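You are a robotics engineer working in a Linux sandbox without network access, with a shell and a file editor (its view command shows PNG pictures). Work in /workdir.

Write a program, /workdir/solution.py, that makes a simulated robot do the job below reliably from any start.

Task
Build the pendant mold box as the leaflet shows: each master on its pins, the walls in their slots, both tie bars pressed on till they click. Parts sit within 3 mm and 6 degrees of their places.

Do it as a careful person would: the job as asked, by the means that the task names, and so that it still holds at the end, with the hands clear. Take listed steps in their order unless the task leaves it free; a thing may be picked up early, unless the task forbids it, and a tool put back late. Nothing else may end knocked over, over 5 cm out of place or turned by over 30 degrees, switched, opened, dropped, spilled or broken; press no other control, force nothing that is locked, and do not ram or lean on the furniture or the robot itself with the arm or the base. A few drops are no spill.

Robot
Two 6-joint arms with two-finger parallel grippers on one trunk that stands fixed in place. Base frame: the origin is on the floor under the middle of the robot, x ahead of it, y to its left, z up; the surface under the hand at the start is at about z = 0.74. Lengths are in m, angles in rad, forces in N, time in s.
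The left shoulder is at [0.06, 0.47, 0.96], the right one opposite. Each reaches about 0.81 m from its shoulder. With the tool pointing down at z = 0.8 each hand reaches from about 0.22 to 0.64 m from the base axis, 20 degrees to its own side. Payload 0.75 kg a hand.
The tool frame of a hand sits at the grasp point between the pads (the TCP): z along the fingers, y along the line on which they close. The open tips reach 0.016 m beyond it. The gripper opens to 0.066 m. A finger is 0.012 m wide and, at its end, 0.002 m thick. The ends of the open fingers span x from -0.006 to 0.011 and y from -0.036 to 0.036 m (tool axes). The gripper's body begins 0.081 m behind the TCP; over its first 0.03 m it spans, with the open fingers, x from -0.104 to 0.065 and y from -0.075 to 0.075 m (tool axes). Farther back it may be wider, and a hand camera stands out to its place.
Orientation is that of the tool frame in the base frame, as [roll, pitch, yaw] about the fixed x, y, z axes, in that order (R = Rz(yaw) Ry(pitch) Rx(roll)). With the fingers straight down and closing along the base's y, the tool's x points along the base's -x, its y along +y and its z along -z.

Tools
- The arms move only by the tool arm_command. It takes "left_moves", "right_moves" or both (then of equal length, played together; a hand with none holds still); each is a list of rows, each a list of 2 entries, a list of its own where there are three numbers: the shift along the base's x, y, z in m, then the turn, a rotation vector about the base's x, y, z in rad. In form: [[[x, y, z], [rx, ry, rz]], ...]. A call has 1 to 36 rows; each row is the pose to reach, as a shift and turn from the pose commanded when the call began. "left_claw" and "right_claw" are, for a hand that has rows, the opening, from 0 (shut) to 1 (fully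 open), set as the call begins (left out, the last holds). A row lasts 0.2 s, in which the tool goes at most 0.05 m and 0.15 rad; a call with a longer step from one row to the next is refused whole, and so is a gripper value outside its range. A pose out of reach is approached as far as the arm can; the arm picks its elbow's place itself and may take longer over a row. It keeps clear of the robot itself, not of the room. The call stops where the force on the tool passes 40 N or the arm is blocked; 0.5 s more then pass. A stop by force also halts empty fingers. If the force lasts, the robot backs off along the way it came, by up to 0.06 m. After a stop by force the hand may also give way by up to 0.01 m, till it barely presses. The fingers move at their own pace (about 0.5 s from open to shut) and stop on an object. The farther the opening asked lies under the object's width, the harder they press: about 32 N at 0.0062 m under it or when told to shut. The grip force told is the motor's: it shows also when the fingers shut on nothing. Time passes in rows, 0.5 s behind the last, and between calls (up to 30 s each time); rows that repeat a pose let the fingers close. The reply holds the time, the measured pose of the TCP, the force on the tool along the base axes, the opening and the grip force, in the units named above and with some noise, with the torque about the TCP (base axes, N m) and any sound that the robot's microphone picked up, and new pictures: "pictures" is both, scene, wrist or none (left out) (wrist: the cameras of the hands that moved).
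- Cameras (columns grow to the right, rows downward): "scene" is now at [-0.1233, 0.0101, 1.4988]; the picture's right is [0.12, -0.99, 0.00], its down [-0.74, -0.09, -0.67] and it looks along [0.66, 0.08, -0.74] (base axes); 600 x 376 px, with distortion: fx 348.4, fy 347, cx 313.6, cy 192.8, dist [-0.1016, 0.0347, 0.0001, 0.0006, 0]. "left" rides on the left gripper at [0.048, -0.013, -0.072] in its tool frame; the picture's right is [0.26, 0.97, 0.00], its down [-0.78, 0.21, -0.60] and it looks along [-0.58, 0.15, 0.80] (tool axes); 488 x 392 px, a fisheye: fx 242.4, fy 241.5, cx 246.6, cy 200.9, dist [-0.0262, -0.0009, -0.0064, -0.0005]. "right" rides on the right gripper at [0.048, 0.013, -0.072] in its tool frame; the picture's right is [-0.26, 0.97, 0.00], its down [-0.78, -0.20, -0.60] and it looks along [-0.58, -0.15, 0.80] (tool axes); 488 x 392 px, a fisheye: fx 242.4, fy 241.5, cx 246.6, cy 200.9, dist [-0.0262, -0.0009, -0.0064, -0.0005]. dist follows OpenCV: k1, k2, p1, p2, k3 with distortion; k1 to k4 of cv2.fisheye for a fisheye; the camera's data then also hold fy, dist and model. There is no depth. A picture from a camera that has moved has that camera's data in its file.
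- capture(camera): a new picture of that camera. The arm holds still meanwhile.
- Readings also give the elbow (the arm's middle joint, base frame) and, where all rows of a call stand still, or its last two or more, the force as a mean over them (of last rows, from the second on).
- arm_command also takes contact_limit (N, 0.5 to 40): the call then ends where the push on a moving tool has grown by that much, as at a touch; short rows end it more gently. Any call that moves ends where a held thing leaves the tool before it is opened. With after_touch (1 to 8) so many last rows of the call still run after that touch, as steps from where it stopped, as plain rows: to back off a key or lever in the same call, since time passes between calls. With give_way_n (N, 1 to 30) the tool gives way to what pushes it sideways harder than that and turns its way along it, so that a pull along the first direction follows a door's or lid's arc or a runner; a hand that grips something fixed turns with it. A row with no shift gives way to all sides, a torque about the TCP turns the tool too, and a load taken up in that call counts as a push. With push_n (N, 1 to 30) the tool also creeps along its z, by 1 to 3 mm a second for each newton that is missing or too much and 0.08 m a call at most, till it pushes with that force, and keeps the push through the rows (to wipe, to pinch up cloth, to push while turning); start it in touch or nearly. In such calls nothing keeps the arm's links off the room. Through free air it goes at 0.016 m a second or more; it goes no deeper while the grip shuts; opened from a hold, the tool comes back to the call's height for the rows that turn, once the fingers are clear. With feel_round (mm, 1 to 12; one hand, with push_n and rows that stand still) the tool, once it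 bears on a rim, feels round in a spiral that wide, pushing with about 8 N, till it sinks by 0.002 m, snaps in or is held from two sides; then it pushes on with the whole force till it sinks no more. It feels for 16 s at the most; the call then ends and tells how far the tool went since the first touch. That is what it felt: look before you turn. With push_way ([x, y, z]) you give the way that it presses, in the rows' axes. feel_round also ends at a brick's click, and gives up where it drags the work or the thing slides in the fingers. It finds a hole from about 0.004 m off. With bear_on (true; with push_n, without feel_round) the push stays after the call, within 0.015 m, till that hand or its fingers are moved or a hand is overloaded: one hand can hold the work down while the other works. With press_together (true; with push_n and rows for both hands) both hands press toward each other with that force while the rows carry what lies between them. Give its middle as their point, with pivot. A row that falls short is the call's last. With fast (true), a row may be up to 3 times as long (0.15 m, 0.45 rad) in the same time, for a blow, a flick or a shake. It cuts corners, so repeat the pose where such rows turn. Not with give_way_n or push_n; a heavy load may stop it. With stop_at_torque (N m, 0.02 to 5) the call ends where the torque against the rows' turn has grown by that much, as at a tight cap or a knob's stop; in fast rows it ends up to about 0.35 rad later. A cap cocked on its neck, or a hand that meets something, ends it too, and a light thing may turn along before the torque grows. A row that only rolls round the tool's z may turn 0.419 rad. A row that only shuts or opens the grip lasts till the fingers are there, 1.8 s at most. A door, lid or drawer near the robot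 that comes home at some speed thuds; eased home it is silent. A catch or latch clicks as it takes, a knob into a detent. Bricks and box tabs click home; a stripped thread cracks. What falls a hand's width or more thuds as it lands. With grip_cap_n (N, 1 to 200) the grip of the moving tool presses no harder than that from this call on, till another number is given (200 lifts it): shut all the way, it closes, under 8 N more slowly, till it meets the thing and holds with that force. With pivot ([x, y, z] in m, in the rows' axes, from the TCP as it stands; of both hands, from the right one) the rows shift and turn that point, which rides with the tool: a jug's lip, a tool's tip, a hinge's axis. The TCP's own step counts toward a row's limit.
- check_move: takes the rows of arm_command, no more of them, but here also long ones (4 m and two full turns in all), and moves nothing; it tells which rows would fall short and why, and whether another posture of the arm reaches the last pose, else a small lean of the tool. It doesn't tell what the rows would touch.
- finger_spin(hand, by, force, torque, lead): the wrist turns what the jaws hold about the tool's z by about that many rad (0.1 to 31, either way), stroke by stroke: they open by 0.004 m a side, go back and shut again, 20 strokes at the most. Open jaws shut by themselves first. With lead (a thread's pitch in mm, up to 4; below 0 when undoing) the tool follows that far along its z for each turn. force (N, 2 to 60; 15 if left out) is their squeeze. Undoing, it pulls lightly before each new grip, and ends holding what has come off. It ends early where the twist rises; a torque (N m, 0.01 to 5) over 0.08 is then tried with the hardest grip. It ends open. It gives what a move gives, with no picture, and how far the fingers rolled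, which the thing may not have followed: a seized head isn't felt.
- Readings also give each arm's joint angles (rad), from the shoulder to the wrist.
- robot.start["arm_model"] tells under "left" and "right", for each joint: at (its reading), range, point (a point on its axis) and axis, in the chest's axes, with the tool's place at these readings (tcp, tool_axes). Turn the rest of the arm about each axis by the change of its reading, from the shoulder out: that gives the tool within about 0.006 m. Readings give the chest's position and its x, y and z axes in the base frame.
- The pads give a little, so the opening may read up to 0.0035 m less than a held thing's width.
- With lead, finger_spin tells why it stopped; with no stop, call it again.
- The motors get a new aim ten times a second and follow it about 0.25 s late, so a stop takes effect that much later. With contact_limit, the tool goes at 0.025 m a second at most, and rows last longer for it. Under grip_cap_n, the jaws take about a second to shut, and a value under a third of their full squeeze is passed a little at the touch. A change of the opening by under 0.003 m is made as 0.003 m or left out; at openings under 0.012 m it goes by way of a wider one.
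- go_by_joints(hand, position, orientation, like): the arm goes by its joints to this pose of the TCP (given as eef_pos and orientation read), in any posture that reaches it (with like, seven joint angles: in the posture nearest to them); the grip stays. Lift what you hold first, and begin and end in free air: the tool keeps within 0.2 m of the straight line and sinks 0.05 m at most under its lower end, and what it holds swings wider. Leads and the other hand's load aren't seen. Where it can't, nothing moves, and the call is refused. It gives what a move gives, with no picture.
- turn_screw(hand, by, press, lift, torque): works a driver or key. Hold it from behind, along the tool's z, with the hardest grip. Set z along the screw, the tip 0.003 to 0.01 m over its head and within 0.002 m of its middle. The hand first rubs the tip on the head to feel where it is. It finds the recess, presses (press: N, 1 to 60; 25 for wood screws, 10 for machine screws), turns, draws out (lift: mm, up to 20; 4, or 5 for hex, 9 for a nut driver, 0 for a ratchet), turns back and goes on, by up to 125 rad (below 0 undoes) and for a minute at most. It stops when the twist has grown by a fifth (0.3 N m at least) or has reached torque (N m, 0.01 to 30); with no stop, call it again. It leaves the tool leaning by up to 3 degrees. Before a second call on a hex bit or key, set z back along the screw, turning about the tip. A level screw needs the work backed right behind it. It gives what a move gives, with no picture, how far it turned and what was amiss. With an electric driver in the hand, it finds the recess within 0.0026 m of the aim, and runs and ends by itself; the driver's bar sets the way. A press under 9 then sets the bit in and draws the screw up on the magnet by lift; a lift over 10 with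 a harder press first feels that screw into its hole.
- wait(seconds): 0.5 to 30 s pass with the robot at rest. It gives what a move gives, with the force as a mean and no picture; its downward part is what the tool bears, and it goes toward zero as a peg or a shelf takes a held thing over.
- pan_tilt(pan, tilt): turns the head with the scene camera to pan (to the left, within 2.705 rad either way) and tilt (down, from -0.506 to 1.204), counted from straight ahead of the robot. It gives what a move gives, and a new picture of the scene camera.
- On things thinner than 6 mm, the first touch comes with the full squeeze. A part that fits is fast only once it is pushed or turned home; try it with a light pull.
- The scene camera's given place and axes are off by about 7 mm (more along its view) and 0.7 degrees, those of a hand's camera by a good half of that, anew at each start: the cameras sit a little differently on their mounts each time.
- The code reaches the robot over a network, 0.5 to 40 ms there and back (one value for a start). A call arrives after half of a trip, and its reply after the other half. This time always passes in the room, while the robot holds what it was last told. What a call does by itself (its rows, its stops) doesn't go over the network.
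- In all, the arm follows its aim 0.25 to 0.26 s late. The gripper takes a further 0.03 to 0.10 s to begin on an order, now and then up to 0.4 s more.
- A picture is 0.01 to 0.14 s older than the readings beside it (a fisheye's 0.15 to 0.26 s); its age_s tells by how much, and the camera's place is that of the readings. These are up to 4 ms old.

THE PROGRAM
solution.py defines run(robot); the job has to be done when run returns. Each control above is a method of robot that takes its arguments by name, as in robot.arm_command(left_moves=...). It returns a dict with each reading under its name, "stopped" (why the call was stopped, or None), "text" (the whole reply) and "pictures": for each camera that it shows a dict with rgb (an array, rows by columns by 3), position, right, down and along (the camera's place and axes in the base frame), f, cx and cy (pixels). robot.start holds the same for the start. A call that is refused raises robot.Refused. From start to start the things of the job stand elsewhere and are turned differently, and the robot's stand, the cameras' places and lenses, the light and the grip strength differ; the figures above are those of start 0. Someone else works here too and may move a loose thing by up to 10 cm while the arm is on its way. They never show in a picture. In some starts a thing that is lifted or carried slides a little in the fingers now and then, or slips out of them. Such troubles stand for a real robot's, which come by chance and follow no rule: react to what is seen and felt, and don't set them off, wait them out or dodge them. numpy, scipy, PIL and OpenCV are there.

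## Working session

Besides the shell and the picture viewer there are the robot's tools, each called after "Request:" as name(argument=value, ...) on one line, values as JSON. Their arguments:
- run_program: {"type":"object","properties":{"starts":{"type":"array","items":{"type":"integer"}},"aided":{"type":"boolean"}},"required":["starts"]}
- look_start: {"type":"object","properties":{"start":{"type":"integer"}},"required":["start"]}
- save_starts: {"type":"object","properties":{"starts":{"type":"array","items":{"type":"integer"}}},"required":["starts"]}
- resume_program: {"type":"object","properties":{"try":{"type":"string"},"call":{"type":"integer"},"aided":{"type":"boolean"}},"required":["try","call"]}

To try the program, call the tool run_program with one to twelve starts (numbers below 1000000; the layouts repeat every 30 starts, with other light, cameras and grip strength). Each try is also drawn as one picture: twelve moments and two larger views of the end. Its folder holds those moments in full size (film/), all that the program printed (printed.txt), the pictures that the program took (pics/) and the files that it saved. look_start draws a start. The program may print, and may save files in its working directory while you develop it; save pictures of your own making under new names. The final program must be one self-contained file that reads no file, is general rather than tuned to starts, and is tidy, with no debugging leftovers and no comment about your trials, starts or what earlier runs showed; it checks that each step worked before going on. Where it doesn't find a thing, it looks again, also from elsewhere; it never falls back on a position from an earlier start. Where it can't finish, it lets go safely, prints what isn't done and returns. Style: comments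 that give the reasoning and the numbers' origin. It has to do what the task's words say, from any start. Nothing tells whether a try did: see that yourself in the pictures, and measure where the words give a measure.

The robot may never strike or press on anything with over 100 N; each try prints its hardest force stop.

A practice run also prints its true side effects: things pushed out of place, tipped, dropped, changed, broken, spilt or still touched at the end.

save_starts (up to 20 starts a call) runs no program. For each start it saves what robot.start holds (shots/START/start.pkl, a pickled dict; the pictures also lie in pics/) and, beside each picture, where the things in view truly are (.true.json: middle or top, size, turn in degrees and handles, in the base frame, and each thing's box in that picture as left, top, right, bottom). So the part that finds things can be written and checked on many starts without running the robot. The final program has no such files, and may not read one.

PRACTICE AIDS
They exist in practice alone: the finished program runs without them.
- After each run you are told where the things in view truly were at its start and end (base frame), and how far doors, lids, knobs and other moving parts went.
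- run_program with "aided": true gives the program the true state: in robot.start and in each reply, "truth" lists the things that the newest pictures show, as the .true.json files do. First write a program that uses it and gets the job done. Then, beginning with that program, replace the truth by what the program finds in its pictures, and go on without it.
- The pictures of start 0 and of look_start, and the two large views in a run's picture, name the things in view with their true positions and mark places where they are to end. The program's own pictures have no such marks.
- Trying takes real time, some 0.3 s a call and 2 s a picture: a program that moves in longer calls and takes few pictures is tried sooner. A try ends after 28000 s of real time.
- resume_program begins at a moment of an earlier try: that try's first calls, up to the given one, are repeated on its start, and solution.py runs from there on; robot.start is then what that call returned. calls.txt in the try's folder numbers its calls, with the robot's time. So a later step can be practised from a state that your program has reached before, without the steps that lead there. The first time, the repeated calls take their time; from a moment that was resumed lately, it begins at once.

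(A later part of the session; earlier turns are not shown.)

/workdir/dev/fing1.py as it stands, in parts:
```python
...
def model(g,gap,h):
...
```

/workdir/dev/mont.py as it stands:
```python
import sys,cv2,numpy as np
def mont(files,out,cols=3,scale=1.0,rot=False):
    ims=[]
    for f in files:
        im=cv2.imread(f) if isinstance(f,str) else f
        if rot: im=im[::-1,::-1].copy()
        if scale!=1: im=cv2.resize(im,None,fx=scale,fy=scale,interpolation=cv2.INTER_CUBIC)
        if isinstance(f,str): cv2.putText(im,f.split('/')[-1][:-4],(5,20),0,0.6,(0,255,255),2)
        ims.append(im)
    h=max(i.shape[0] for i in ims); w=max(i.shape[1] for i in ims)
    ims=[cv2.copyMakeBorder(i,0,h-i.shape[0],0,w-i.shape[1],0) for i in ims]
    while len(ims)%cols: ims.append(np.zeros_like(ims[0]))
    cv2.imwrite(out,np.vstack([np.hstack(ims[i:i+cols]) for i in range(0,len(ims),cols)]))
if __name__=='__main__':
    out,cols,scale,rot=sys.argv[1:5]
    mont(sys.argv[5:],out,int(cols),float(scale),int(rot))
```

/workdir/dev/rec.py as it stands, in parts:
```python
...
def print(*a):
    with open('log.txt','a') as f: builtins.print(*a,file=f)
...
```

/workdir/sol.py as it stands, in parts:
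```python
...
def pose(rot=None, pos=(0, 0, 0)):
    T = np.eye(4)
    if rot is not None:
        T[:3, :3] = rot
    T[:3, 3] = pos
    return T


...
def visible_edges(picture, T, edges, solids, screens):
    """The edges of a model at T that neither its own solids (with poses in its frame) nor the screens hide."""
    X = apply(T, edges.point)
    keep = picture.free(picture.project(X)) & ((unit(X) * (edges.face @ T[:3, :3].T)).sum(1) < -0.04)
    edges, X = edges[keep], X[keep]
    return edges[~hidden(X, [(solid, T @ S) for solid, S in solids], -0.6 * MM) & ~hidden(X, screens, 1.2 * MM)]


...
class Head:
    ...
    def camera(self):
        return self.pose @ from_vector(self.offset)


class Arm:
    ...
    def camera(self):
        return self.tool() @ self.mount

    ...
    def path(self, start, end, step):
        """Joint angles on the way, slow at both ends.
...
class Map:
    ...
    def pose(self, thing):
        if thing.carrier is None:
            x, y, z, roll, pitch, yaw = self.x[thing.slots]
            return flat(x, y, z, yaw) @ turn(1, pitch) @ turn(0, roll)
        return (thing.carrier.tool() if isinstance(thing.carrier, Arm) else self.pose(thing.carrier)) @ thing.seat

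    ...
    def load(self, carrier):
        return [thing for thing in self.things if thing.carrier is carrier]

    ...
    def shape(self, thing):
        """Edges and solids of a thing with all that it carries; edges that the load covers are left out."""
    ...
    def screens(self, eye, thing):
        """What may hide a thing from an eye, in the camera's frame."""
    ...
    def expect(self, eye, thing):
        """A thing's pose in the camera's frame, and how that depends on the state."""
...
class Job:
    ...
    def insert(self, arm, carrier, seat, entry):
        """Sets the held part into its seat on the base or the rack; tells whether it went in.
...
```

```bash
cd /workdir && cat src/6_job.py
```

```text
# ---------------------------------------------------------------- the job

# Wrist views of the table for the left hand, mirrored for the right: x, y, z, heading and pitch in degrees.
# The first two take in all that the hands reach; the others look past the fingers and behind things.
LOOKOUTS = ((0.29, 0.17, 0.98, 0, 0), (0.46, 0.19, 0.98, 0, -10), (0.36, 0.06, 0.96, -40, 0),
            (0.5, 0.3, 0.97, 15, -10), (0.24, 0.33, 0.98, -50, 0), (0.24, 0.05, 0.98, -60, 0))
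EMPTY = 0.7 * MM  # shut on nothing the fingers read 0, on a wall at least 1.5 mm


def entry_height(model):
    """How far above its place a part first meets the pins, posts or pegs."""
    return PIN_TOP if model in MASTERS else POST_TOP if model in WALLS else PEG_TOP - 45 * MM


class Job:
    def __init__(self, robot):
        self.robot, self.world, self.planner = robot, Map(robot), None
        self.arms = (self.world.left, self.world.right)
        self.drags = 0
        self.latched = set()  # bars that have clicked
        self.troubles = []  # what the steps since the last good one broke off with

    def other(self, arm):
        return self.arms[arm is self.world.left]

    def todo(self):
        """The places that are still empty."""
        return [k for k, (_, place) in enumerate(PLACES)
                if all(norm((part.seat - place)[:3, 3]) > MM for part in self.world.load(self.world.base))]

    def wanted(self):
        return [thing for thing in self.world.missing() if thing is not self.world.leaflet]

    def unlatched(self):
        return [part for part in self.world.load(self.world.base) if part.model is BAR and part not in self.latched]

    # ------------------------------------------------------------ getting about and looking

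    def park(self, arm):
        """Out of the other hand's way and of the head's view."""
        target = hand_pose(0.3, np.sign(SHOULDER[arm.name][1]) * 0.44, 1.04, 0)
        if arm.miss(target) > 0.04:
            arm.move(*self.route(arm, target), within=0.03)

    def route(self, arm, target):
        return self.planner.route(arm, target) if self.planner else [target]

    def travel(self, arm, target, **options):
        self.park(self.other(arm))
        arm.move(*self.route(arm, target), **options)

    def survey(self):
        """Looks over the table till every thing has been found."""
        world = self.world
        if any(thing.model.hue is None for thing in world.missing()):
            for arm in self.arms:
                self.park(arm)
            for pan in (0, 0.25, -0.25):
                self.robot.pan_tilt(pan=pan, tilt=0.87)
                world.look(world.head, 0)
                if all(thing.model.hue is not None for thing in world.missing()):
                    break
        for first in range(0, len(LOOKOUTS), 2):
            for arm, side in zip(self.arms, (1, -1)):
                for x, y, z, heading, pitch in LOOKOUTS[first:first + 2]:
                    if not self.wanted() and (first or self.planner):
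                        return
                    self.travel(arm, hand_pose(x, side * y, z, side * heading * DEG, pitch * DEG), within=0.03,
                                **({} if arm.held else arm.claw(OPENING)))
                    world.look(arm, 0.45)

    def hunt(self, thing):
        """Looks from several sides at where a thing went missing; a find askew has to show in a second picture."""
        for _ in range(6):
            arm, tool = self.planner.viewpoint(thing.spot)
            self.travel(arm, tool, within=0.03, **({} if arm.held else arm.claw(OPENING)))
            view = self.world.look(arm, 0.45)
            if thing in view.seen:
                break
            if not thing.known and thing.kind.hue is not None:
                self.world.find_stray(view, thing)

    def see(self, arm, *things):
        """Looks, and insists on these things being in the picture."""
        view = self.world.look(arm)
        for thing in things:
            if thing not in view.seen:
                raise Trouble("the %s was not where it was expected" % thing.model.name)
        return view

    # ------------------------------------------------------------ taking and setting down

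    def grasp(self, plan):
        """Comes down on a thing by sight and shuts the fingers on it."""
        world, arm, part = self.world, plan.arm, plan.part
        planned, whole = world.pose(part), part.carrier or part

        def tool():
            moved = change(planned, world.pose(part))
            if not whole.known or norm(moved[:3]) > 15 * MM or norm(moved[3:]) > 12 * DEG:
                raise Trouble("the %s has been moved" % part.model.name)
            return world.pose(part) @ plan.grasp

        self.travel(arm, arm.above(backed(tool())), **arm.claw(plan.width + 2 * plan.play))
        world.look(arm)
        above = backed(tool())
        arm.failures.append(tool())
        arm.move(above, step=0.02, within=3 * MM)
        self.see(arm, whole)
        seat = self.close_on(plan, tool())
        arm.failures.pop()
        return seat

    def close_on(self, plan, tool):
        """Slides the open fingers onto a thing and shuts them; gives its seat in the hand."""
        arm = plan.arm
        arm.move(tool, step=0.012, within=2 * MM)
        # The pads square the thing up between them; the rest of the hand's miss stays in the grip.
        seat = from_vector(to_vector(inv(arm.tool()) @ tool) * (1, 0, 1, 0, 1, 0)) @ inv(plan.grasp)
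        arm.grip(0)
        if abs(arm.gap + 1.5 * MM - plan.width) > 4 * MM or arm.gap < EMPTY:
            arm.grip(plan.width + 2 * plan.play)
            raise Trouble("the fingers missed the %s" % plan.part.model.name)
        return seat

    def pick(self, plan):
        arm, part = plan.arm, plan.part
        if plan.merit < IMPOSSIBLE:
            if part.carrier is None:
                self.draw_out(part)
            raise Trouble("the fingers had no room round the %s" % part.kind.name)
        part.seat = self.grasp(plan)
        # Out of a slot or off pins it has to go straight up; off the table it goes back the way the hand came.
        way = [] if part.carrier or part.askew else [backed(arm.tool())]
        arm.leeway = (spread(2.5, [8, 4, 4]) if part.askew else spread(2, [2, 5, 1]) if part.model in MASTERS
                      else spread([1.5, 1.2, 1], [1, 1.5, 0.2]))
        arm.held, part.carrier, part.askew = part, arm, False
        arm.move(*way, arm.above(way[0] if way else arm.tool()), step=0.015, within=0.02)
        self.see(arm, part)

    def hand_over(self, giver, plan, upright):
        """The other hand takes a fallen part the way it is held for building; upright is its seat, seen that way."""
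        world, taker, part = self.world, plan.arm, plan.part
        standing = inv(part.seat) @ upright

        def tool():
            if not world.observe(world.look(taker), part):
                raise Trouble("the %s did not show in the other hand" % part.model.name)
            return world.pose(part) @ plan.grasp

        giver.failures.append(plan.goal)
        self.travel(giver, plan.goal, within=8 * MM)
        self.see(giver, part)
        lying = part.model, part.seat
        part.model, part.seat = part.kind, part.seat @ standing
        try:
            taker.move(*self.route(taker, world.pose(part) @ plan.grasp @ shift(z=-0.09)), **taker.claw(5 * PLAY))
            taker.move(backed(tool()), step=0.015, within=3 * MM)
            part.seat = self.close_on(plan, tool())
        except Trouble:
            part.model, part.seat = lying
            taker.follow([taker.tool() @ shift(z=-0.06)], step=0.012)
            raise
        taker.held, part.carrier, taker.leeway = part, taker, spread(2, [2, 2, 3])
        self.let_go(giver, 2 * PLAY)
        giver.move(backed(giver.tool()), within=0.02)
        self.park(giver)
        self.see(taker, part)

    def let_go(self, arm, play):
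        """Opens just enough to clear the thing, with no strain on it, and lifts off."""
        arm.follow([arm.tool()], force=TOUCH)
        arm.held = None
        arm.grip(arm.gap + 2 * MM + play)
        arm.move(backed(arm.tool()), step=0.012, within=0.02)

    def set_down(self, arm, tool):
        """Puts the held part on the table, with the hand at about this pose."""
        world, part = self.world, arm.held
        self.travel(arm, arm.above(backed(tool)))
        world.look(arm)
        tool = resting(arm, tool)
        arm.failures.append(tool)
        arm.move(backed(tool), shift(z=5 * MM) @ tool, step=0.015)
        arm.failures.pop()
        arm.follow([shift(z=-2 * MM) @ tool], step=0.004, force=TOUCH)
        world.put(arm, part, world.pose(part), 3, 5)
        self.let_go(arm, 2 * PLAY)
        self.see(arm, part)

    def touch(self, plan):
        """Sets the shut fingertips on top of a part, by sight; gives the hand's aim, a little below that."""
        world, arm, part = self.world, plan.arm, plan.part
        if plan.merit < IMPOSSIBLE:
            raise Trouble("no hand reaches the %s" % part.model.name)

        def tool(height):
            return shift(z=height) @ world.pose(part) @ plan.grasp

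        self.travel(arm, arm.above(tool(0)), **arm.claw(0))
        self.see(arm, part.carrier or part)
        arm.move(tool(10 * MM), step=0.015, within=3 * MM)
        self.see(arm, part.carrier or part)
        arm.follow([tool(-3 * MM)], step=0.004, force=TOUCH)
        return tool(-3 * MM)

    def draw_out(self, part):
        """Slides a part out of a corner with the fingertips, which hold on it better than it does on the table."""
        plan = self.planner.pressing(part, self.planner.way_out(part))
        arm, way, tool = plan.arm, (plan.goal - self.world.pose(part))[:3, 3], self.touch(plan)
        arm.follow([shift(*way) @ tool], step=0.008, force=2 * unit(way) - 4 * UP)
        self.world.lose(part)  # how far it came along, and how it turned, has to be seen
        part.spot = plan.goal[:2, 3]
        arm.move(arm.above(arm.tool()), step=0.015, within=0.02)

    def drag(self, plan, poses):
        """Pulls the base along by a post."""
        world, arm = self.world, plan.arm
        self.grasp(plan)
        grasp = inv(poses[0]) @ arm.tool()
        pull = 10 * unit((poses[-1] @ grasp - arm.tool())[:3, 3])  # the base slides under about 11 N
        arm.follow(list(poses[::-2][::-1] @ grasp), step=0.012, force=pull)
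        world.put(arm, world.base, arm.tool() @ inv(plan.grasp), 8, 7)
        self.let_go(arm, 20 * MM)
        arm.move(arm.above(arm.tool()), within=0.02)
        self.see(arm, world.base)

    # ------------------------------------------------------------ putting parts in

    def lower(self, arm, target, off, entry):
        """Lowers the held part step by step till something bears it; tells whether that is its seat.

        Each step aims only a little under where the hand has got to, and what it falls short by is
        made up by force. A command far below would tilt the hand and push the part aside.
        """
        model, push, entered = arm.held.model, 0, False
        inside = entry - (6.5 if model in WALLS else 4) * MM
        while off()[2] > -6 * MM and push < 10:
            height = off()[2]
            step = 8 * MM if 9 * MM < height < inside else np.clip(height - entry + 3 * MM, 3 * MM, 6 * MM)
            target[2, 3] = arm.tool()[2, 3] - step
            if not arm.follow([target], step=0.003, force=-push * UP):
                raise Trouble("the %s was stopped on its way in" % model.name)
            sunk = height - off()[2]
            if sunk < 0.8 * MM and arm.force[2] > 5:
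                break
            push = max(push + min((step - sunk) / MM, 3) - 0.7, 0)
            if not entered and off()[2] < inside:
                # From here on the fit guides the part. A wall with one end on a post, though, swings in
                # the fingers under 2 N, which only a picture shows.
                entered = True
                if model in WALLS:
                    self.see(arm, arm.held)
                    if norm(off()[3:5]) > 2 * DEG:
                        return False
                target[:2, 3] = arm.tool()[:2, 3]
        if model not in WALLS:
            self.world.look(arm)
        return off()[2] < min(0.55 * entry, 7 * MM) and norm(off()[:2]) < 4 * MM and norm(off()[3:]) < 5 * DEG

    def insert(self, arm, carrier, seat, entry):
        """Sets the held part into its seat on the base or the rack; tells whether it went in.

        The arm arrives within about a millimetre, which is just the play of the fits; so a try that
        ends on the rim is taken back and made afresh, and nothing is forced.
        """
        world, part = self.world, arm.held

        def tool_at(height):
            return shift(*aside, height) @ world.pose(carrier) @ seat @ inv(part.seat)

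        def off():
            return change(world.pose(carrier) @ seat, world.pose(part))

        def hover(lift):
            if norm(change(planned, world.pose(carrier))[:3]) > 15 * MM:
                raise Trouble("the %s has been moved" % carrier.model.name)
            if norm(change(gripped, part.seat)[3:]) > 8 * DEG:  # the hand may not have room like that
                raise Trouble("the %s has swung in the fingers" % part.model.name)
            arm.move(tool_at(entry + lift), step=0.015, within=0.4 * lift)
            self.see(arm, part, carrier)
            return arm.miss(tool_at(entry + lift)) < 2 * MM

        planned, gripped, aside = world.pose(carrier), part.seat, np.zeros(2)
        self.travel(arm, arm.above(tool_at(0)))
        self.see(arm, part, carrier)
        hover(12 * MM)
        for attempt in range(6):
            any(hover(4 * MM) for _ in range(3))
            before = part.seat
            if self.lower(arm, tool_at(0), off, entry):
                part.carrier, part.seat = carrier, seat
                self.let_go(arm, PLAY)
                return True
            arm.follow([shift(z=entry + 8 * MM - off()[2]) @ arm.tool()], step=0.006, force=TOUCH)
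            self.see(arm, part, carrier)
            # An end that was pushed up has met something, so the next try shuns that end. With no such hint
            # and after repeated misses, the aim goes round by the golden angle, in case the sight is biased.
            lean = (arm.tool() @ part.seat - arm.tool() @ before)[:2, 2]
            if part.model not in MASTERS and norm(lean) > 1 * DEG:
                aside = np.clip(aside + 0.8 * MM * unit(lean), -2 * MM, 2 * MM)
            elif attempt:
                aside = 1.2 * MM * np.array([np.cos(2.4 * attempt), np.sin(2.4 * attempt)])
        arm.failures.append(tool_at(0))
        return False

    def build_in(self, arm, seat):
        world, part = self.world, arm.held
        arm.sounds.clear()
        if not self.insert(arm, world.base, seat, entry_height(part.model)):
            self.put_aside(arm)
            raise Trouble("the %s did not go in" % part.model.name)
        if arm.clicked():
            self.latched.add(part)
        for _ in range(2):
            if world.sits(self.see(arm, world.base), part):
                return
            arm.move(arm.above(arm.tool()), within=0.02)
        world.lose(part)
        self.latched.discard(part)
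        raise Trouble("the %s does not sit in its place" % part.kind.name)

    def latch(self, bar):
        """Presses a bar on with the shut fingertips; a grip on it could lever it off again."""
        plan = self.planner.pressing(bar, self.world.pose(bar))
        arm, tool = plan.arm, self.touch(plan)
        arm.sounds.clear()
        arm.press(30)
        arm.move(shift(z=23 * MM) @ tool, step=0.012, within=0.02)
        if not arm.clicked():
            arm.failures.append(tool)
            raise Trouble("the tie bar did not click")
        self.latched.add(bar)

    # ------------------------------------------------------------ deciding what comes next

    def bring_base_near(self):
        plan, poses, in_the_way = self.planner.drag(self.todo(), 2 + self.drags)
        if plan.merit < IMPOSSIBLE:
            raise Trouble("there is no room to pull the base within reach")
        if not in_the_way:
            self.drags += 1
            return self.drag(plan, poses)
        part, margin = in_the_way[0], prism(rectangle(0.115, 0.095), -PLATE, 0)
        keep_out = [(BASE.solids[0], T) for T in poses[::2]] + [(solid, plan.goal) for solid in BASE.solids + [margin]]
        self.pass_on(self.planner.relay(part, dict(PLACES)[part.model], plan.goal, keep_out))

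    def pass_on(self, plan):
        self.pick(plan)
        self.set_down(plan.arm, plan.goal @ plan.grasp)

    def rescue(self, part):
        """Takes up a part that lies askew or on its side; a flat one is laid on the table for a proper grip."""
        plan = best_of(self.planner.salvage(arm, part, self.todo()) for arm in self.arms)
        self.pick(plan)
        if part.model in (*MASTERS, BAR):
            self.put_aside(plan.arm)

    def deliver(self, arm):
        """Goes on with a part that is still in the hand after a setback: to its place, or back for a new grip."""
        world, part, todo = self.world, arm.held, self.todo()
        if part not in world.look(arm).seen:
            # Either the background misleads, or the part dangles by a corner; bare table tells which.
            tool = self.planner.free_spot(arm)
            arm.move(arm.above(arm.tool(), 0.08), arm.above(tool, 0.08), step=0.015, within=0.02)
            if part not in world.look(arm).seen:
                return self.set_down(arm, tool)
        if part.model is not part.kind:
            giver = self.other(self.planner.builder(part, todo))
            plan, upright = self.planner.meeting(giver, self.other(giver), todo) if arm is giver else (None, None)
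            if plan and plan.merit > IMPOSSIBLE:
                return self.hand_over(giver, plan, upright)
            return self.set_down(arm, self.planner.free_spot(arm, giver))
        if part.model is PLACES[todo[0]][0] and abs(part.seat[1, 2]) < 4 * DEG:
            seats = [seat for k in todo if PLACES[k][0] is part.model for seat in ways_round(*PLACES[k])]
            merit = self.planner.onward(arm, world.pose(world.base) @ seats @ inv(part.seat), BASE.rest)
            if merit.max() > -0.5:
                return self.build_in(arm, seats[merit.argmax()])
        self.put_aside(arm)

    def put_aside(self, arm):
        """Frees the hand: a wall goes back into the rack if the hand reaches that, anything else on the table."""
        world, model = self.world, arm.held.model
        if model in WALLS:
            seats = [seat for carrier, slot in world.free_seats(model) if carrier is world.rack
                     for seat in ways_round(model, slot)]
            merit = self.planner.onward(arm, world.pose(world.rack) @ seats @ inv(arm.held.seat), TABLE + RACK.height)
            if merit.max() > -3:
                seat = seats[merit.argmax()]
                if not self.insert(arm, world.rack, seat, RACK.height - seat[2, 3]):
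                    raise Trouble("the %s did not go back into the rack" % model.name)
                return
        builder = self.planner.builder(arm.held, self.todo()) if model in WALLS else None
        self.set_down(arm, self.planner.free_spot(arm, builder))

    def recover(self):
        """After a setback: finds out what the hands hold, and lifts them clear."""
        reply = self.robot.wait(seconds=2)  # till what may have fallen has come to rest
        for arm in self.arms:
            arm.read(reply)
            lost = arm.held is not None and arm.gap < EMPTY
            if lost:
                self.world.lose(arm.held)
                arm.held = None
            if arm.tool()[2, 3] < raised(arm.tool())[2, 3] - 0.01:
                arm.follow([arm.above(arm.tool())], step=0.012)
            if lost:
                arm.grip(OPENING)
                self.world.look(arm)
        if self.troubles.count(self.troubles[-1]) % 3 == 0:  # the same again and again: the map may be wrong
            for thing in self.world.loose():
                if thing.known and thing is not self.world.leaflet:
                    self.world.lose(thing)

    def step(self):
        world, todo = self.world, self.todo()
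        for thing in self.wanted():
            if self.planner and thing.spot is not None and not thing.known:
                self.hunt(thing)
        if self.wanted():
            self.survey()
        if self.wanted():
            raise Trouble("the %s was not found" % self.wanted()[0].model.name)
        planner = self.planner = self.planner or Planner(world)
        for arm in self.arms:
            if arm.held:
                return self.deliver(arm)
        for part in world.loose():
            if part.askew or part.model is not part.kind:
                return self.rescue(part)
        if self.unlatched():
            return self.latch(self.unlatched()[0])
        if planner.overreach(todo)(world.pose(world.base)[None])[0] > 4 * MM * self.drags:
            return self.bring_base_near()
        model = PLACES[todo[0]][0]
        parts = [part for part in world.things if part.model is model and part.carrier is not world.base]
        plans = {k: best_of(planner.direct(arm, part, PLACES[k][1]) for part in parts for arm in self.arms)
                 for k in todo if PLACES[k][0] is model}
        # Of two like places, the harder wall goes first, while there is a choice; of the bars, the easier.
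        k = (min if model in WALLS else max)(plans, key=lambda k: plans[k].merit)
        if plans[k].merit > (IMPOSSIBLE if model in WALLS else 1.5):
            self.pick(plans[k])
            self.build_in(plans[k].arm, plans[k].goal)
        elif model in WALLS or all(planner.placeable(arm, parts[0], [k]).max() < IMPOSSIBLE for arm in self.arms):
            self.bring_base_near()
        else:
            self.pass_on(best_of(planner.relay(part, PLACES[k][1]) for part in parts))

    def attempt(self, action):
        """Runs an action, after clearing up behind the last one if that failed; gives what went wrong, if anything."""
        try:
            if self.troubles:
                self.recover()
            action()
            self.troubles.clear()
        except (Trouble, self.robot.Refused, ValueError) as trouble:  # the last: a search had nothing to choose from
            self.troubles.append(str(trouble))
            return trouble

    def left_to_do(self):
        return (["the %s is not in its place" % PLACES[k][0].name for k in self.todo()]
                + ["a tie bar has not clicked"] * len(self.unlatched()))

    def withdraw(self):
        """Sets down what a hand may still hold, and takes both hands well clear."""
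        for arm in self.arms:
            if arm.held:
                self.set_down(arm, self.planner.free_spot(arm))
            self.park(arm)


def run(robot):
    job, trouble, fruitless, least = Job(robot), None, 0, np.inf
    # A part takes up to four steps when all goes well; sixteen without one more part in place are given up.
    while job.left_to_do() and fruitless < 16:
        trouble = job.attempt(job.step) or trouble
        done = len(job.todo()) + len(job.left_to_do())
        fruitless, least = (fruitless + 1) * (done >= least), min(done, least)
    any(job.attempt(job.withdraw) is None for _ in range(3))
    if job.left_to_do():
        print("Not done: %s. The last trouble: %s." % ("; ".join(job.left_to_do()), trouble))
```

```bash
cd /workdir && cat dev/ld.py; cat > /tmp/a.py <<'E'
import sys; sys.path.insert(0,'dev'); sys.path.insert(0,'.')
from ld import *
import sol
from sol import *
w,v=load('runs/028_start254',77)
for t in w.things: print(t.model.name,t.known,t.carrier and getattr(t.carrier,'model',None) and t.carrier.model.name, np.round(w.pose(t)[:3,3],3))
print('cam',v.eye.camera()[:3,3])
for t in w.things[7:9]:
    edges,solids=w.shape(t); T,H=w.expect(v.eye,t); sc=w.screens(v.eye,t)
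    print(len(edges),len(visible_edges(v.picture,T,edges,solids,sc)),len(visible_edges(v.picture,T,edges,solids,[])))
    for s in sc:
        n=len(visible_edges(v.picture,T,edges,solids,[s]))
        if n<len(visible_edges(v.picture,T,edges,solids,[])): print('  ',n,np.round((v.eye.camera()@s[1])[:3,3],3))
E
python /tmp/a.py; head -30 runs/028_start254/log.txt | cut -c1-250
```

```text
import sys,pickle,time;sys.path.insert(0,'/workdir');sys.path.insert(0,'/workdir/dev')
import sol
from sol import *
from mont import mont
np.set_printoptions(linewidth=200,suppress=True)
U6=np.r_[[MM]*3,[DEG]*3]
MODELS={m.name:m for m in [*vars(sol).values(),*sol.FALLEN.values()] if isinstance(m,Model)}
class Un(pickle.Unpickler):
    def persistent_load(s,k): return None if k=='robot' else MODELS[k]
def load(run,n):
    """map, view as they were right after capture"""
    m,eye,P=Un(open('/workdir/runs/%s/look%03d.pkl'%(run,n),'rb')).load()
    if len(m.things[0].slots)==3:
        keep=np.r_[np.arange(18),np.concatenate([18+6*k+np.array([0,1,5]) for k in range(13)])]
        x=np.zeros(96);x[keep]=m.x;Pn=np.zeros((96,96));Pn[np.ix_(keep,keep)]=m.P;m.x,m.P=x,Pn
        for k,t in enumerate(m.things): t.slots=18+6*k+np.arange(6);x[t.slots[2]]=t.model.rest
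    for t in m.things:
        if not hasattr(t,'kind'): t.kind,t.askew,t.spot=t.model,False,None
    m.left.offset,m.right.offset,m.head.offset=m.x[:6],m.x[6:12],m.x[12:18]
    for a in (m.left,m.right):
        if not hasattr(a,'leeway'): a.leeway=spread(1,1)
    rgb=cv2.imdecode(P.rgb,1);R=P.pose
    d=dict(rgb=rgb,f=P.focal[0],fy=P.focal[1],cx=P.centre[0],cy=P.centre[1],dist=P.dist,model='fisheye' if P.fisheye else 'x',right=R[:3,0],down=R[:3,1],along=R[:3,2],position=R[:3,3])
    return m,View(d,eye)
def overlay(m,view,sc=2):
    P=view.picture;im=cv2.resize(P.rgb[...,::-1],None,fx=sc,fy=sc,interpolation=cv2.INTER_CUBIC)
    for t in [t for t in m.loose() if t.known]+([view.eye.held] if view.eye.held else []):
        e,s=m.shape(t)
        if not len(e): continue
        T=inv(view.eye.camera())@m.pose(t);e=visible_edges(P,T,e,s,m.screens(view.eye,t))
        for u in P.project(apply(T,e.point)): cv2.circle(im,tuple(int(v) for v in np.round((u*sc+(sc-1)/2)*8)),5,(0,255,0) if t in view.seen else (0,0,255),-1,cv2.LINE_AA,3)
    return im
SURVEY[0] ['leaflet', 'base', 'rack', 'flower master']
  L1[4] s 13.2s seen:ba,le,ra | found leafl sh0.99 m1 d[ 0.2 -6.3 14.8  0.6  0.1  0.2] | found rack sh0.90 m10 d[  0.1  -0.3 -19.6   0.9  -0.2  -0. ] | found base sh0.85 m2 d[ 0.  -0.   2.5  0.8 -0.5 -0. ]
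  L2[6] l 6.2s seen:ba,di,fl,he,ra,te,ti,ti | found flowe sh1.00 m0 d[-0.  -0.   0.1 -0.   0.2  0. ] | found tie b sh0.99 m3 d[ 1.2  0.8 -3.8 -0.5  0.6  0.2] | found tie b sh0.99 m0 d[ 0.   2.2 -0.  -0.   0.   0.5] | found teard sh0.99 m1 d[ 0.2 -0.1
  L3[8] l 0.3s seen:ba,ra | 
  L4[11] r 0.5s seen:di,te | 
  L5[13] r 0.2s seen:ba | 
DRAG[13] left base at [0.518 0.11 ] merit 1.4 lean 0 width 20
  L6[16] l 0.3s seen:ba,he,ra | 
  L7[18] l 0.9s seen:he,ra | LOST base sh0.11 m24 d[ 5.7 -5.3  2.7  0.   0.   0.8]
TROUBLE[18] the base was not where it was expected
HUNT[20] base [0.518 0.11 ]
  L8[22] l 8.1s seen:ba,he,ra | found base sh0.92 m1 d[ 0.  -0.   1.6  0.   0.4  0. ]
HUNTED L8 base [579. 159. 756.] rpy[  0.   0. 103.] False
DRAG[22] left base at [0.579 0.159] merit 1.5 lean 0 width 20
  L9[25] l 0.1s seen:ba,he | 
  L10[27] l 0.1s seen:ba,he,te | 
  L11[35] l 0.3s seen:ba,he,ra | 
PICK[35] left flower master at [0.257 0.184] merit 3.8 lean 9 width 33
  L12[38] l 0.7s seen:di,fl,he,ra,te | 
  L13[41] l 0.5s seen:ba,di,fl,he | 
  L14[46] l 1.0s seen:di,fl,he,ra,te | held flowe sh0.89 d[ 0.2  0.2  0.4  0.4 -0.1  0.3]
INSERT[46] left flower master
  L15[48] l 0.2s seen:ba,fl,he | held flowe sh0.87 d[ 0.1  0.  -0.  -0.   0.1 -0. ] | base sh0.91 m2 d[-3.1  0.4  2.3 -0.1 -0.2 -0.3]
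  L16[50] l 0.1s seen:ba,fl | held flowe sh0.91 d[-0. -0. -0. -0.  0. -0.] | base sh0.89 m3 d[ 0.2  0.6  0.7  0.4 -0.2 -0.1]
  L17[55] l 0.5s seen:ba,fl | held flowe sh0.96 d[ 0. -0. -0. -0.  0. -0.] | base sh0.88 m1 d[ 0.6 -0.3  0.2  0.1 -0.2  0. ]
  hover[55] [-0.8 -0.  10.3 -0.2  0.2  0.1] lag0.0 F[-1.  0.  0.] gap32.8
  down[56] [ 0.6  0.5  5.4  0.  -0.1  0. ] lag-0.0 F[-3.  2.  0.] gap32.8
  down[57] [ 1.4 -0.3  4.6 -0.2 -0.3  0. ] lag0.4 F[0. 0. 2.] gap32.8
  down[58] [-0.1 -0.4  1.1 -0.1  0.1  0.1] lag1.9 F[-2.  1.  1.] gap32.8
  down[59] [-0.  -0.3 -1.2  0.  -0.  -0.2] lag0.7 F[-1.  0.  3.] gap32.8Traceback (most recent call last):
  File "/tmp/a.py", line 5, in <module>
    w,v=load('runs/028_start254',77)
        ~~~~^^^^^^^^^^^^^^^^^^^^^^^^
  File "/workdir/dev/ld.py", line 12, in load
    m,eye,P=Un(open('/workdir/runs/%s/look%03d.pkl'%(run,n),'rb')).load()
               ~~~~^^^^^^^^^^^^^^^^^^^^^^^^^^^^^^^^^^^^^^^^^^^^^^
FileNotFoundError: [Errno 2] No such file or directory: '/workdir/runs/runs/028_start254/look077.pkl'
```

```bash
cd /workdir && sed -i "s#runs/028#028#" /tmp/a.py && python /tmp/a.py; python dev/mont.py v/a.png 3 1 0 runs/028_start254/look07[679].jpg
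```

```text
leaflet True None [0.696 0.056 0.74 ]
base True None [0.541 0.192 0.756]
rack True None [0.337 0.337 0.74 ]
flower master True base [0.511 0.22  0.756]
heart master True base [0.524 0.156 0.756]
disc master True base [0.558 0.229 0.756]
teardrop master True base [0.57  0.164 0.756]
tie bar True None [ 0.404 -0.118  0.74 ]
tie bar True None [ 0.404 -0.122  0.74 ]
long wall False base [0.487 0.182 0.756]
short wall False base [0.527 0.266 0.756]
long wall False base [0.595 0.203 0.756]
short wall False base [0.555 0.119 0.756]
cam [ 0.39536584 -0.00193496  0.81566141]
582 39 340
   39 [ 0.404 -0.122  0.74 ]
582 0 340
   0 [ 0.404 -0.118  0.74 ]
```

```bash
cd /workdir && cat src/0_head.py src/1_models.py src/1b_parts.py
```

```text
"""Builds the pendant mold box: four masters, two long walls, two short walls, two tie bars.

The arms' readings are off by millimetres and degrees while the fits leave half a
millimetre, so every part is set by sight: a hand camera sees the held part and the
base in one picture, edge models give both poses, and the arm closes the difference.
Lengths are in metres, angles in radians; a pose is a 4 x 4 matrix.
"""
import copy
import itertools
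import re

import cv2
import numpy as np
from scipy import fft
from scipy.ndimage import gaussian_filter1d
from scipy.spatial import ConvexHull
from scipy.spatial.transform import Rotation

MM = 1e-3
DEG = np.pi / 180
TABLE = 0.74
HANDS = ("left", "right")


class Trouble(Exception):
    """A step did not work out; the caller looks again and retries."""


# ---------------------------------------------------------------- poses

def pose(rot=None, pos=(0, 0, 0)):
    T = np.eye(4)
    if rot is not None:
        T[:3, :3] = rot
    T[:3, 3] = pos
    return T


def shift(x=0.0, y=0.0, z=0.0):
    return pose(pos=(x, y, z))


def turn(axis, angle):
    """Rotation about the x, y or z axis (0, 1, 2)."""
    T = np.eye(4)
    i, j = (axis + 1) % 3, (axis + 2) % 3
    T[i, i] = T[j, j] = np.cos(angle)
    T[j, i] = np.sin(angle)
    T[i, j] = -T[j, i]
    return T


def flat(x, y, z, yaw):
    return shift(x, y, z) @ turn(2, yaw)


def inv(T):
    return pose(T[:3, :3].T, -T[:3, :3].T @ T[:3, 3])


def apply(T, points):
    return np.asarray(points) @ T[:3, :3].T + T[:3, 3]


def from_vector(v):
    return pose(Rotation.from_rotvec(v[3:]).as_matrix(), v[:3])


def to_vector(T):
    return np.r_[T[:3, 3], Rotation.from_matrix(T[:3, :3]).as_rotvec()]


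def change(A, B):
    """Shift and turn from pose A to pose B, along the outer frame's axes."""
    return np.r_[B[:3, 3] - A[:3, 3], to_vector(B @ inv(A))[3:]]


def nudged(T, v):
    return pose(from_vector(v)[:3, :3] @ T[:3, :3], T[:3, 3] + v[:3])


def yaw_of(T):
    return np.arctan2(T[1, 0], T[0, 0])


def wrap(angle):
    return (angle + np.pi) % (2 * np.pi) - np.pi


def norm(v):
    return np.linalg.norm(v, axis=-1)


def unit(v):
    return v / (norm(v)[..., None] + 1e-12)


def spread(mm, deg):
    """Information matrix of a pose known to so many mm and degrees along each axis."""
    sigma = np.r_[np.broadcast_to(mm, 3) * MM, np.broadcast_to(deg, 3) * DEG]
    return np.diag(sigma ** -2.0)


def grid(*axes):
    return np.stack(np.meshgrid(*axes, indexing="ij"), -1).reshape(-1, len(axes))


def span(half, step):
    n = int(round(half / step))
    return np.arange(-n, n + 1) * step


DOWN = turn(1, np.pi)  # fingers straight down, closing along y


def hand_pose(x, y, z, heading, pitch=0.0, roll=0.0):
    """Fingers down; the hand camera looks toward the heading, and a negative pitch swings the fingers that way."""
    return flat(x, y, z, heading) @ DOWN @ turn(1, pitch) @ turn(0, roll)


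# ---------------------------------------------------------------- shapes

UP = np.array([0.0, 0.0, 1.0])
ANY, DARK, LINE = range(3)  # kinds of edge: any change of colour, darker inside, a drawn line


class Edges:
    """Points on a model's edges, each with its direction, outward direction, kind and weight.

    A point shows only from the side that its face looks to.
    """

    def __init__(self, point, along, out, face=UP, kind=ANY, weight=1.0):
        self.point = np.asarray(point, float)
        self.along, self.out, self.face = (np.broadcast_to(v, self.point.shape) for v in (along, out, face))
        self.kind, self.weight = (np.broadcast_to(v, len(self.point)) for v in (kind, weight))

    def fields(self):
        return self.point, self.along, self.out, self.face, self.kind, self.weight

    def __len__(self):
        return len(self.point)

    def __getitem__(self, which):
        return Edges(*(v[which] for v in self.fields()))

    def moved(self, T):
        turned = (v @ T[:3, :3].T for v in (self.along, self.out, self.face))
        return Edges(apply(T, self.point), *turned, self.kind, self.weight)


def join(edges):
    return Edges(*(np.concatenate(v) for v in zip(*(e.fields() for e in edges))))


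def segment(a, b, out, face=UP, kind=ANY, weight=1.0, step=1.5 * MM, skip=1.0 * MM):
    """A straight edge, without its very ends."""
    a, b = np.asarray(a, float), np.asarray(b, float)
    length = norm(b - a)
    t = np.linspace(skip, length - skip, max(2, int(length / step)))
    return Edges(a + t[:, None] * unit(b - a), unit(b - a), out, face, kind, weight)


def contour(outline, z, kind=ANY, weight=1.0, step=1.2 * MM, foot=False):
    """A closed level curve (counter-clockwise), without its corners; a foot shows only from outside."""
    ring = np.vstack([outline, outline[:1]])
    arc = np.r_[0, np.cumsum(norm(np.diff(ring, axis=0)))]
    t = np.linspace(0, arc[-1], max(12, int(arc[-1] / step)), endpoint=False)

    def at(s):
        return np.stack([np.interp(s % arc[-1], arc, ring[:, k]) for k in (0, 1)] + [np.full(len(s), z)], 1)

    ahead, behind = unit(at(t + 0.7 * MM) - at(t)), unit(at(t) - at(t - 0.7 * MM))
    along = unit(ahead + behind)
    out = np.cross(along, UP)
    return Edges(at(t), along, out, out if foot else UP, kind, weight)[(ahead * behind).sum(1) > 0.85]


def circle(x, y, radius, n=48):
    t = np.linspace(0, 2 * np.pi, n, endpoint=False)
    return np.c_[x + radius * np.cos(t), y + radius * np.sin(t)]


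def rectangle(half_x, half_y):
    return np.array([[-1, -1], [1, -1], [1, 1], [-1, 1]]) * [half_x, half_y]


def grown(outline, by, pixel=0.05 * MM):
    """The outline moved outward by so much."""
    half = int((np.abs(outline).max() + 3 * MM) / pixel)
    image = np.ones((2 * half, 2 * half), np.uint8)
    cv2.fillPoly(image, [np.round((outline / pixel + half) * 16).astype(np.int32)], 0, shift=4)
    near = cv2.distanceTransform(image, cv2.DIST_L2, cv2.DIST_MASK_PRECISE) <= by / pixel
    ring = cv2.findContours(near.astype(np.uint8), cv2.RETR_EXTERNAL, cv2.CHAIN_APPROX_NONE)[0][0][::-1, 0]
    return (gaussian_filter1d(ring.astype(float), 4, axis=0, mode="wrap")[::4] - half) * pixel


class Solid:
    """The convex hull of some points."""

    def __init__(self, points):
        self.points = np.asarray(points, float)
        self.planes = np.unique(ConvexHull(self.points).equations.round(6), axis=0)

    def distance(self, X):
        """Signed distance of points from the surface (too small off the corners)."""
        return (X @ self.planes[:, :3].T + self.planes[:, 3]).max(-1)

    def hides(self, eye, X, margin):
        """Which of the points lie behind the solid, grown by margin."""
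        outside = self.planes[:, :3] @ eye + self.planes[:, 3] - margin
        closing = (eye - X) @ self.planes[:, :3].T
        t = outside / np.where(np.abs(closing) < 1e-9, 1e-9, closing)
        enter, leave = np.where(closing >= 0, t, 0).max(1), np.where(closing < 0, t, 1).min(1)
        return enter < np.minimum(leave, 1)


def prism(outline, bottom, top):
    outline = cv2.approxPolyDP(cv2.convexHull(np.float32(outline)), 0.3 * MM, True)[:, 0]
    return Solid(np.vstack([np.c_[outline, np.full(len(outline), z)] for z in (bottom, top)]))


def heart_outline():
    """The usual heart curve, 38 mm wide, tip toward -y."""
    t = np.linspace(2 * np.pi, 0, 120, endpoint=False)
    y = 13 * np.cos(t) - 5 * np.cos(2 * t) - 2 * np.cos(3 * t) - np.cos(4 * t)
    return np.c_[16 * np.sin(t) ** 3, y - (y.max() + y.min()) / 2] * 38 / 32 * MM


def flower_outline(hub=10.0, petal=7.9):
    """Six round petals, two of them on the x axis."""
    t = np.linspace(0, 2 * np.pi, 120, endpoint=False)
    a = (t + np.pi / 6) % (np.pi / 3) - np.pi / 6
    r = hub * np.cos(a) + np.sqrt(petal ** 2 - (hub * np.sin(a)) ** 2)
    return np.c_[r * np.cos(t), r * np.sin(t)] * MM


def teardrop_outline(radius=14.5, length=40.0):
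    """A circle and its tangents to the tip, which points toward +y."""
    a = np.arccos(radius / (length - radius))
    t = np.linspace(np.pi / 2 + a, 2.5 * np.pi - a, 60)
    return np.vstack([np.c_[radius * np.cos(t), radius * np.sin(t) + radius - length / 2], [0, length / 2]]) * MM


# ---------------------------------------------------------------- the things of the job
# Outer sizes are the parts' own; the finer measures come from close pictures. Each model has its
# origin under its middle; the base has it on top of its plate.

PLATE = 16 * MM
POST_TOP, PEG_TOP, PIN_TOP = 44.3 * MM, 56 * MM, 7 * MM
CORNERS = ((1, 1), (-1, 1), (-1, -1), (1, -1))


class Model:
    """What a kind of thing looks like: edges to fit, convex solids, hue (degrees) and like-looking turns.

    Its origin rests at the height `rest`; the finder goes by its edges that lie `level` above that.
    """

    def __init__(self, name, outline, height, edges, hue=None, turns=1, rest=TABLE, level=None, solids=None):
        self.name, self.outline, self.height, self.edges, self.hue = name, outline, height, edges, hue
        self.turns = np.arange(turns) * 2 * np.pi / turns
        self.rest, self.level = rest, height if level is None else level
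        self.solids = solids or [prism(outline, 0, height)]
        self.radius = norm(outline).max()

    def yaws(self, step, ways=1):
        """Turns to try in a search, so far apart at the rim; the outline may look the same in several ways."""
        sector = 2 * np.pi / len(self.turns) / ways
        return np.linspace(0, sector, int(sector * self.radius / step) + 1, endpoint=False)


def pierced(name, outline, height, holes, bore, hue, turns):
    """A flat part with two holes, which are its clearest marks."""
    edges = [contour(outline, height), contour(outline, 0, weight=0.3, foot=True)]
    edges += [contour(circle(x * MM, y * MM, bore / 2), height, DARK, 1.5, 0.8 * MM) for x, y in holes]
    model = Model(name, outline, height, join(edges), hue, turns)
    model.holes = np.array(holes) * MM
    return model


def uprights(half_x, half_y, bottom, top, weight):
    """The four upright edges of a box; each shows if one of its faces does."""
    return join([segment((sx * half_x, sy * half_y, bottom), (sx * half_x, sy * half_y, top), unit(np.array(
        [sx, sy, 0.0])), face, weight=weight, step=3 * MM) for sx, sy in CORNERS for face in ((sx, 0, 0), (0, sy, 0))])


def wall(name, length):
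    """Its short ends have more points for their length: they alone tell where it is lengthwise."""
    x, y, height = length / 2, 2.5 * MM, 45 * MM
    edges = [uprights(x, y, 0, height, 1.0)]
    for s in (1, -1):
        edges += [segment((-x, s * y, height), (x, s * y, height), (0, s, 0), step=3 * MM),
                  segment((-x, s * y, 0), (x, s * y, 0), (0, s, 0), (0, s, 0), weight=0.5, step=4 * MM),
                  segment((s * x, -y, height), (s * x, y, height), (s, 0, 0), weight=1.5, step=0.6 * MM),
                  segment((s * x, -y, 0), (s * x, y, 0), -UP, (s, 0, 0), weight=1.5, step=0.6 * MM)]
    return Model(name, rectangle(x, y), height, join(edges), 203, 2)


def fallen(model):
    """A wall or bar that lies on its side; `upright` holds the two ways to see it as standing."""
    half_x, half_y = model.outline.max(0)
    outline, height = rectangle(half_x, model.height / 2), 2 * half_y
    edges = join([contour(outline, height), contour(outline, 0, weight=0.3, foot=True)])
    other = Model("fallen " + model.name, outline, height, edges, model.hue, 2)
    other.upright = np.array([shift(z=half_y) @ turn(0, s * np.pi / 2) @ shift(z=-model.height / 2) for s in (1, -1)])
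    return other


def top_edges(model, edges):
    """The edges that the finder goes by."""
    return edges[(np.abs(edges.point[:, 2] - model.level) < 0.1 * MM) & (edges.kind != LINE)]


def close_up(model):
    """The edges to go by in the hand. So near, long edges' bevels pass for distance: ends and holes count most."""
    point, along, out, face, kind, weight = model.edges.fields()
    if model in MASTERS:
        return model.edges
    telling = (np.abs(along[:, 1]) > 0.9) | (kind == DARK)
    return Edges(point, along, out, face, kind, weight * np.where(telling, 1, 0.2))


def leaflet_model(half=0.21, back=0.145, height=0.265, depth=0.193):
    """A board that leans back on a prop; its origin is the middle of its foot."""
    corners = np.array([(-half, 0, 0), (half, 0, 0), (half, back, height), (-half, back, height)])
    face = unit(np.array([0, -height, back]))
    edges = [segment(a, b, np.cross(unit(b - a), face), face, step=8 * MM)
             for a, b in zip(corners, np.roll(corners, -1, 0))]
    wedge = Solid(np.vstack([corners, corners[:2] + (0, depth, 0)]))
    return Model("leaflet", rectangle(half, depth / 2) + (0, depth / 2), height, join(edges), level=0, solids=[wedge])


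HEART = pierced("heart master", heart_outline(), 11 * MM, [(-8, 7.1), (8, 7.1)], 4 * MM, 350, 1)
FLOWER = pierced("flower master", flower_outline(), 11 * MM, [(-11, 0), (11, 0)], 4 * MM, 50, 2)
TEARDROP = pierced("teardrop master", teardrop_outline(), 11 * MM, [(0, 8.1), (0, -11)], 4 * MM, 278, 1)
DISC = pierced("disc master", circle(0, 0, 17 * MM), 11 * MM, [(0, -7), (0, 7)], 4 * MM, 143, 2)
BAR = pierced("tie bar", rectangle(68 * MM, 11 * MM), 14 * MM, [(-58, 0), (58, 0)], 8 * MM, 30, 2)
LONG_WALL, SHORT_WALL = wall("long wall", 142 * MM), wall("short wall", 102 * MM)
MASTERS, WALLS = (FLOWER, HEART, DISC, TEARDROP), (LONG_WALL, SHORT_WALL)
FALLEN = {model: fallen(model) for model in (*WALLS, BAR)}
LEAFLET = leaflet_model()
RACK_SEATS = [(model, shift(0, y * MM, 8 * MM)) for model, y in zip(WALLS * 2, (-75, -25, 25, 75))]
RAILS = [contour(rectangle(40 * MM, 3.9 * MM) + (0, seat[1, 3] + s * 7.25 * MM), 19 * MM, weight=0.6, step=3 * MM)
         for _, seat in RACK_SEATS for s in (1, -1)]
RACK = Model("rack", rectangle(40 * MM, 95 * MM), 19 * MM, join(RAILS), level=53 * MM)
# The robot's own platform overhangs the table's near edge.
PLATFORM_EDGE, PLATFORM_UNDERSIDE, PLATFORM_TOP = 0.175, 0.773, 0.833
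PLATFORM = (prism(rectangle(0.3, 0.6), TABLE, PLATFORM_TOP), shift(x=PLATFORM_EDGE - 0.3))

# The places on the base, in the leaflet's order.
PLACES = [(model, flat(x * MM, y * MM, z * MM, yaw * DEG)) for model, x, y, z, yaw in (
    (FLOWER, 33, 24, 0, 0), (HEART, -33, 23, 0, 0), (DISC, 33, -24, 0, 0), (TEARDROP, -33, -23, 0, 0),
    (LONG_WALL, 0, 55, 0, 0), (LONG_WALL, 0, -55, 0, 0), (SHORT_WALL, 75, 0, 0, 90), (SHORT_WALL, -75, 0, 0, 90),
    (BAR, 78, 0, 45, 90), (BAR, -78, 0, 45, 90))]
PINS = [(prism(circle(*hole, 2 * MM, 8), 0, PIN_TOP), place) for model, place in PLACES[:4] for hole in model.holes]
POSTS = [shift(sx * 75 * MM, sy * 55 * MM) for sx, sy in CORNERS]


def base_model():
    """A dark plate with the masters' outlines drawn on it, and four slotted posts with a peg each."""
    edges = [contour(grown(model.outline, 1.3 * MM), 0, LINE).moved(place) for model, place in PLACES[:4]]
    edges.append(contour(rectangle(94.3 * MM, 74.3 * MM), 0, step=2.5 * MM))
    a, b = 9.45 * MM, 3.2 * MM  # a post's top and its slots, as the bevels make them look
    top = np.array([(a, a), (-a, a), (-a, b), (-b, b), (-b, -b), (-a, -b), (-a, -a), (-b, -a), (-b, -b), (b, -b),
                    (b, -a), (a, -a)])
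    solids = [prism(rectangle(95 * MM, 75 * MM), -PLATE, 0)]
    for post, (sx, sy) in zip(POSTS, CORNERS):
        edges.append(contour((top * (sx, sy))[::sx * sy], POST_TOP, weight=0.5).moved(post))
        edges.append(uprights(10 * MM, 10 * MM, 3 * MM, POST_TOP, 0.25).moved(post))
        solids.append(prism(rectangle(10 * MM, 10 * MM) + post[:2, 3], 0, POST_TOP))
        solids.append(prism(circle(sx * 78 * MM, sy * 58 * MM, 4 * MM, 8), POST_TOP, PEG_TOP))
    return Model("base", rectangle(95 * MM, 75 * MM), PEG_TOP, join(edges), rest=TABLE + PLATE, level=0,
                 solids=solids)


BASE = base_model()


# ---------------------------------------------------------------- the hand

TIP = 16 * MM  # the fingertips lie so far beyond the TCP
PAD_X = 2 * MM  # the middle of the tips along the tool's x


def nominal_mount(hand):
    """The hand camera in the tool frame, as the data sheet has it."""
    s = 1 if hand == "left" else -1
    along, right = unit(np.array([-0.5763, s * 0.153, 0.8028])), np.array([s * 0.2568, 0.9664, 0])
    down = unit(np.cross(along, right))
    return pose(np.c_[np.cross(down, along), down, along], [0.048, -s * 0.013, -0.0723])


def finger_edges(gap):
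    """Outline edges of the open fingers (mm, y outward from the tip), measured by stereo over their travel."""
    t = np.linspace(50, -50, 14) * DEG
    arc = np.c_[15.7 + 10.1 * np.cos(t), np.full(14, 26.5), -49.5 + 10.1 * np.sin(t)] * MM
    one = join([Edges(arc, np.c_[-np.sin(t), 0 * t, np.cos(t)], (0, 1, 0), kind=DARK)] + [
        segment(np.array(a) * MM, np.array(b) * MM, out, kind=DARK, step=2 * MM, skip=2 * MM) for a, b, out in (
            ((7, 0, 16.1), (-2.8, 0, 16.1), (0, -1, 0)), ((-4.5, 0.45, 11.3), (-24.7, 6.05, -44.6), (0, -1, 0)),
            ((7.5, 3.3, 13.5), (15.7, 20.8, -27.2), (1, 0, 0)))]).moved(shift(y=gap / 2))
    return join([one, one.moved(MIRROR)])


def finger_solids():
    """Convex pieces of the finger on the +y side, when shut: blade, bump and carrier."""
    blade = [(7, 0, 16), (-3, 0, 16), (7, 2.3, 16), (-3, 2.3, 16), (18, 5, -38), (18, 25.4, -38),
             (-29, 7, -57), (-20, 26.5, -57), (18, 7, -57), (18, 26.5, -57)]
    bump = [(x, y, z) for x, z in circle(15.7, -49.5, 10.1, 12) for y in (5.5, 26.5)]
    carrier = [(x, y, z) for x in (-34, 18) for y in (6, 30) for z in (-57, -72)]
    return [Solid(np.array(points) * MM) for points in (blade, bump, carrier)]


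FINGER = finger_solids()
MIRROR = np.diag([1.0, -1, 1, 1])


def fingers(T, gap):
    """Both fingers of a tool at T, as (solid, pose) pairs."""
    return [(solid, T @ side @ shift(y=gap / 2)) for side in (np.eye(4), MIRROR) for solid in FINGER]
```

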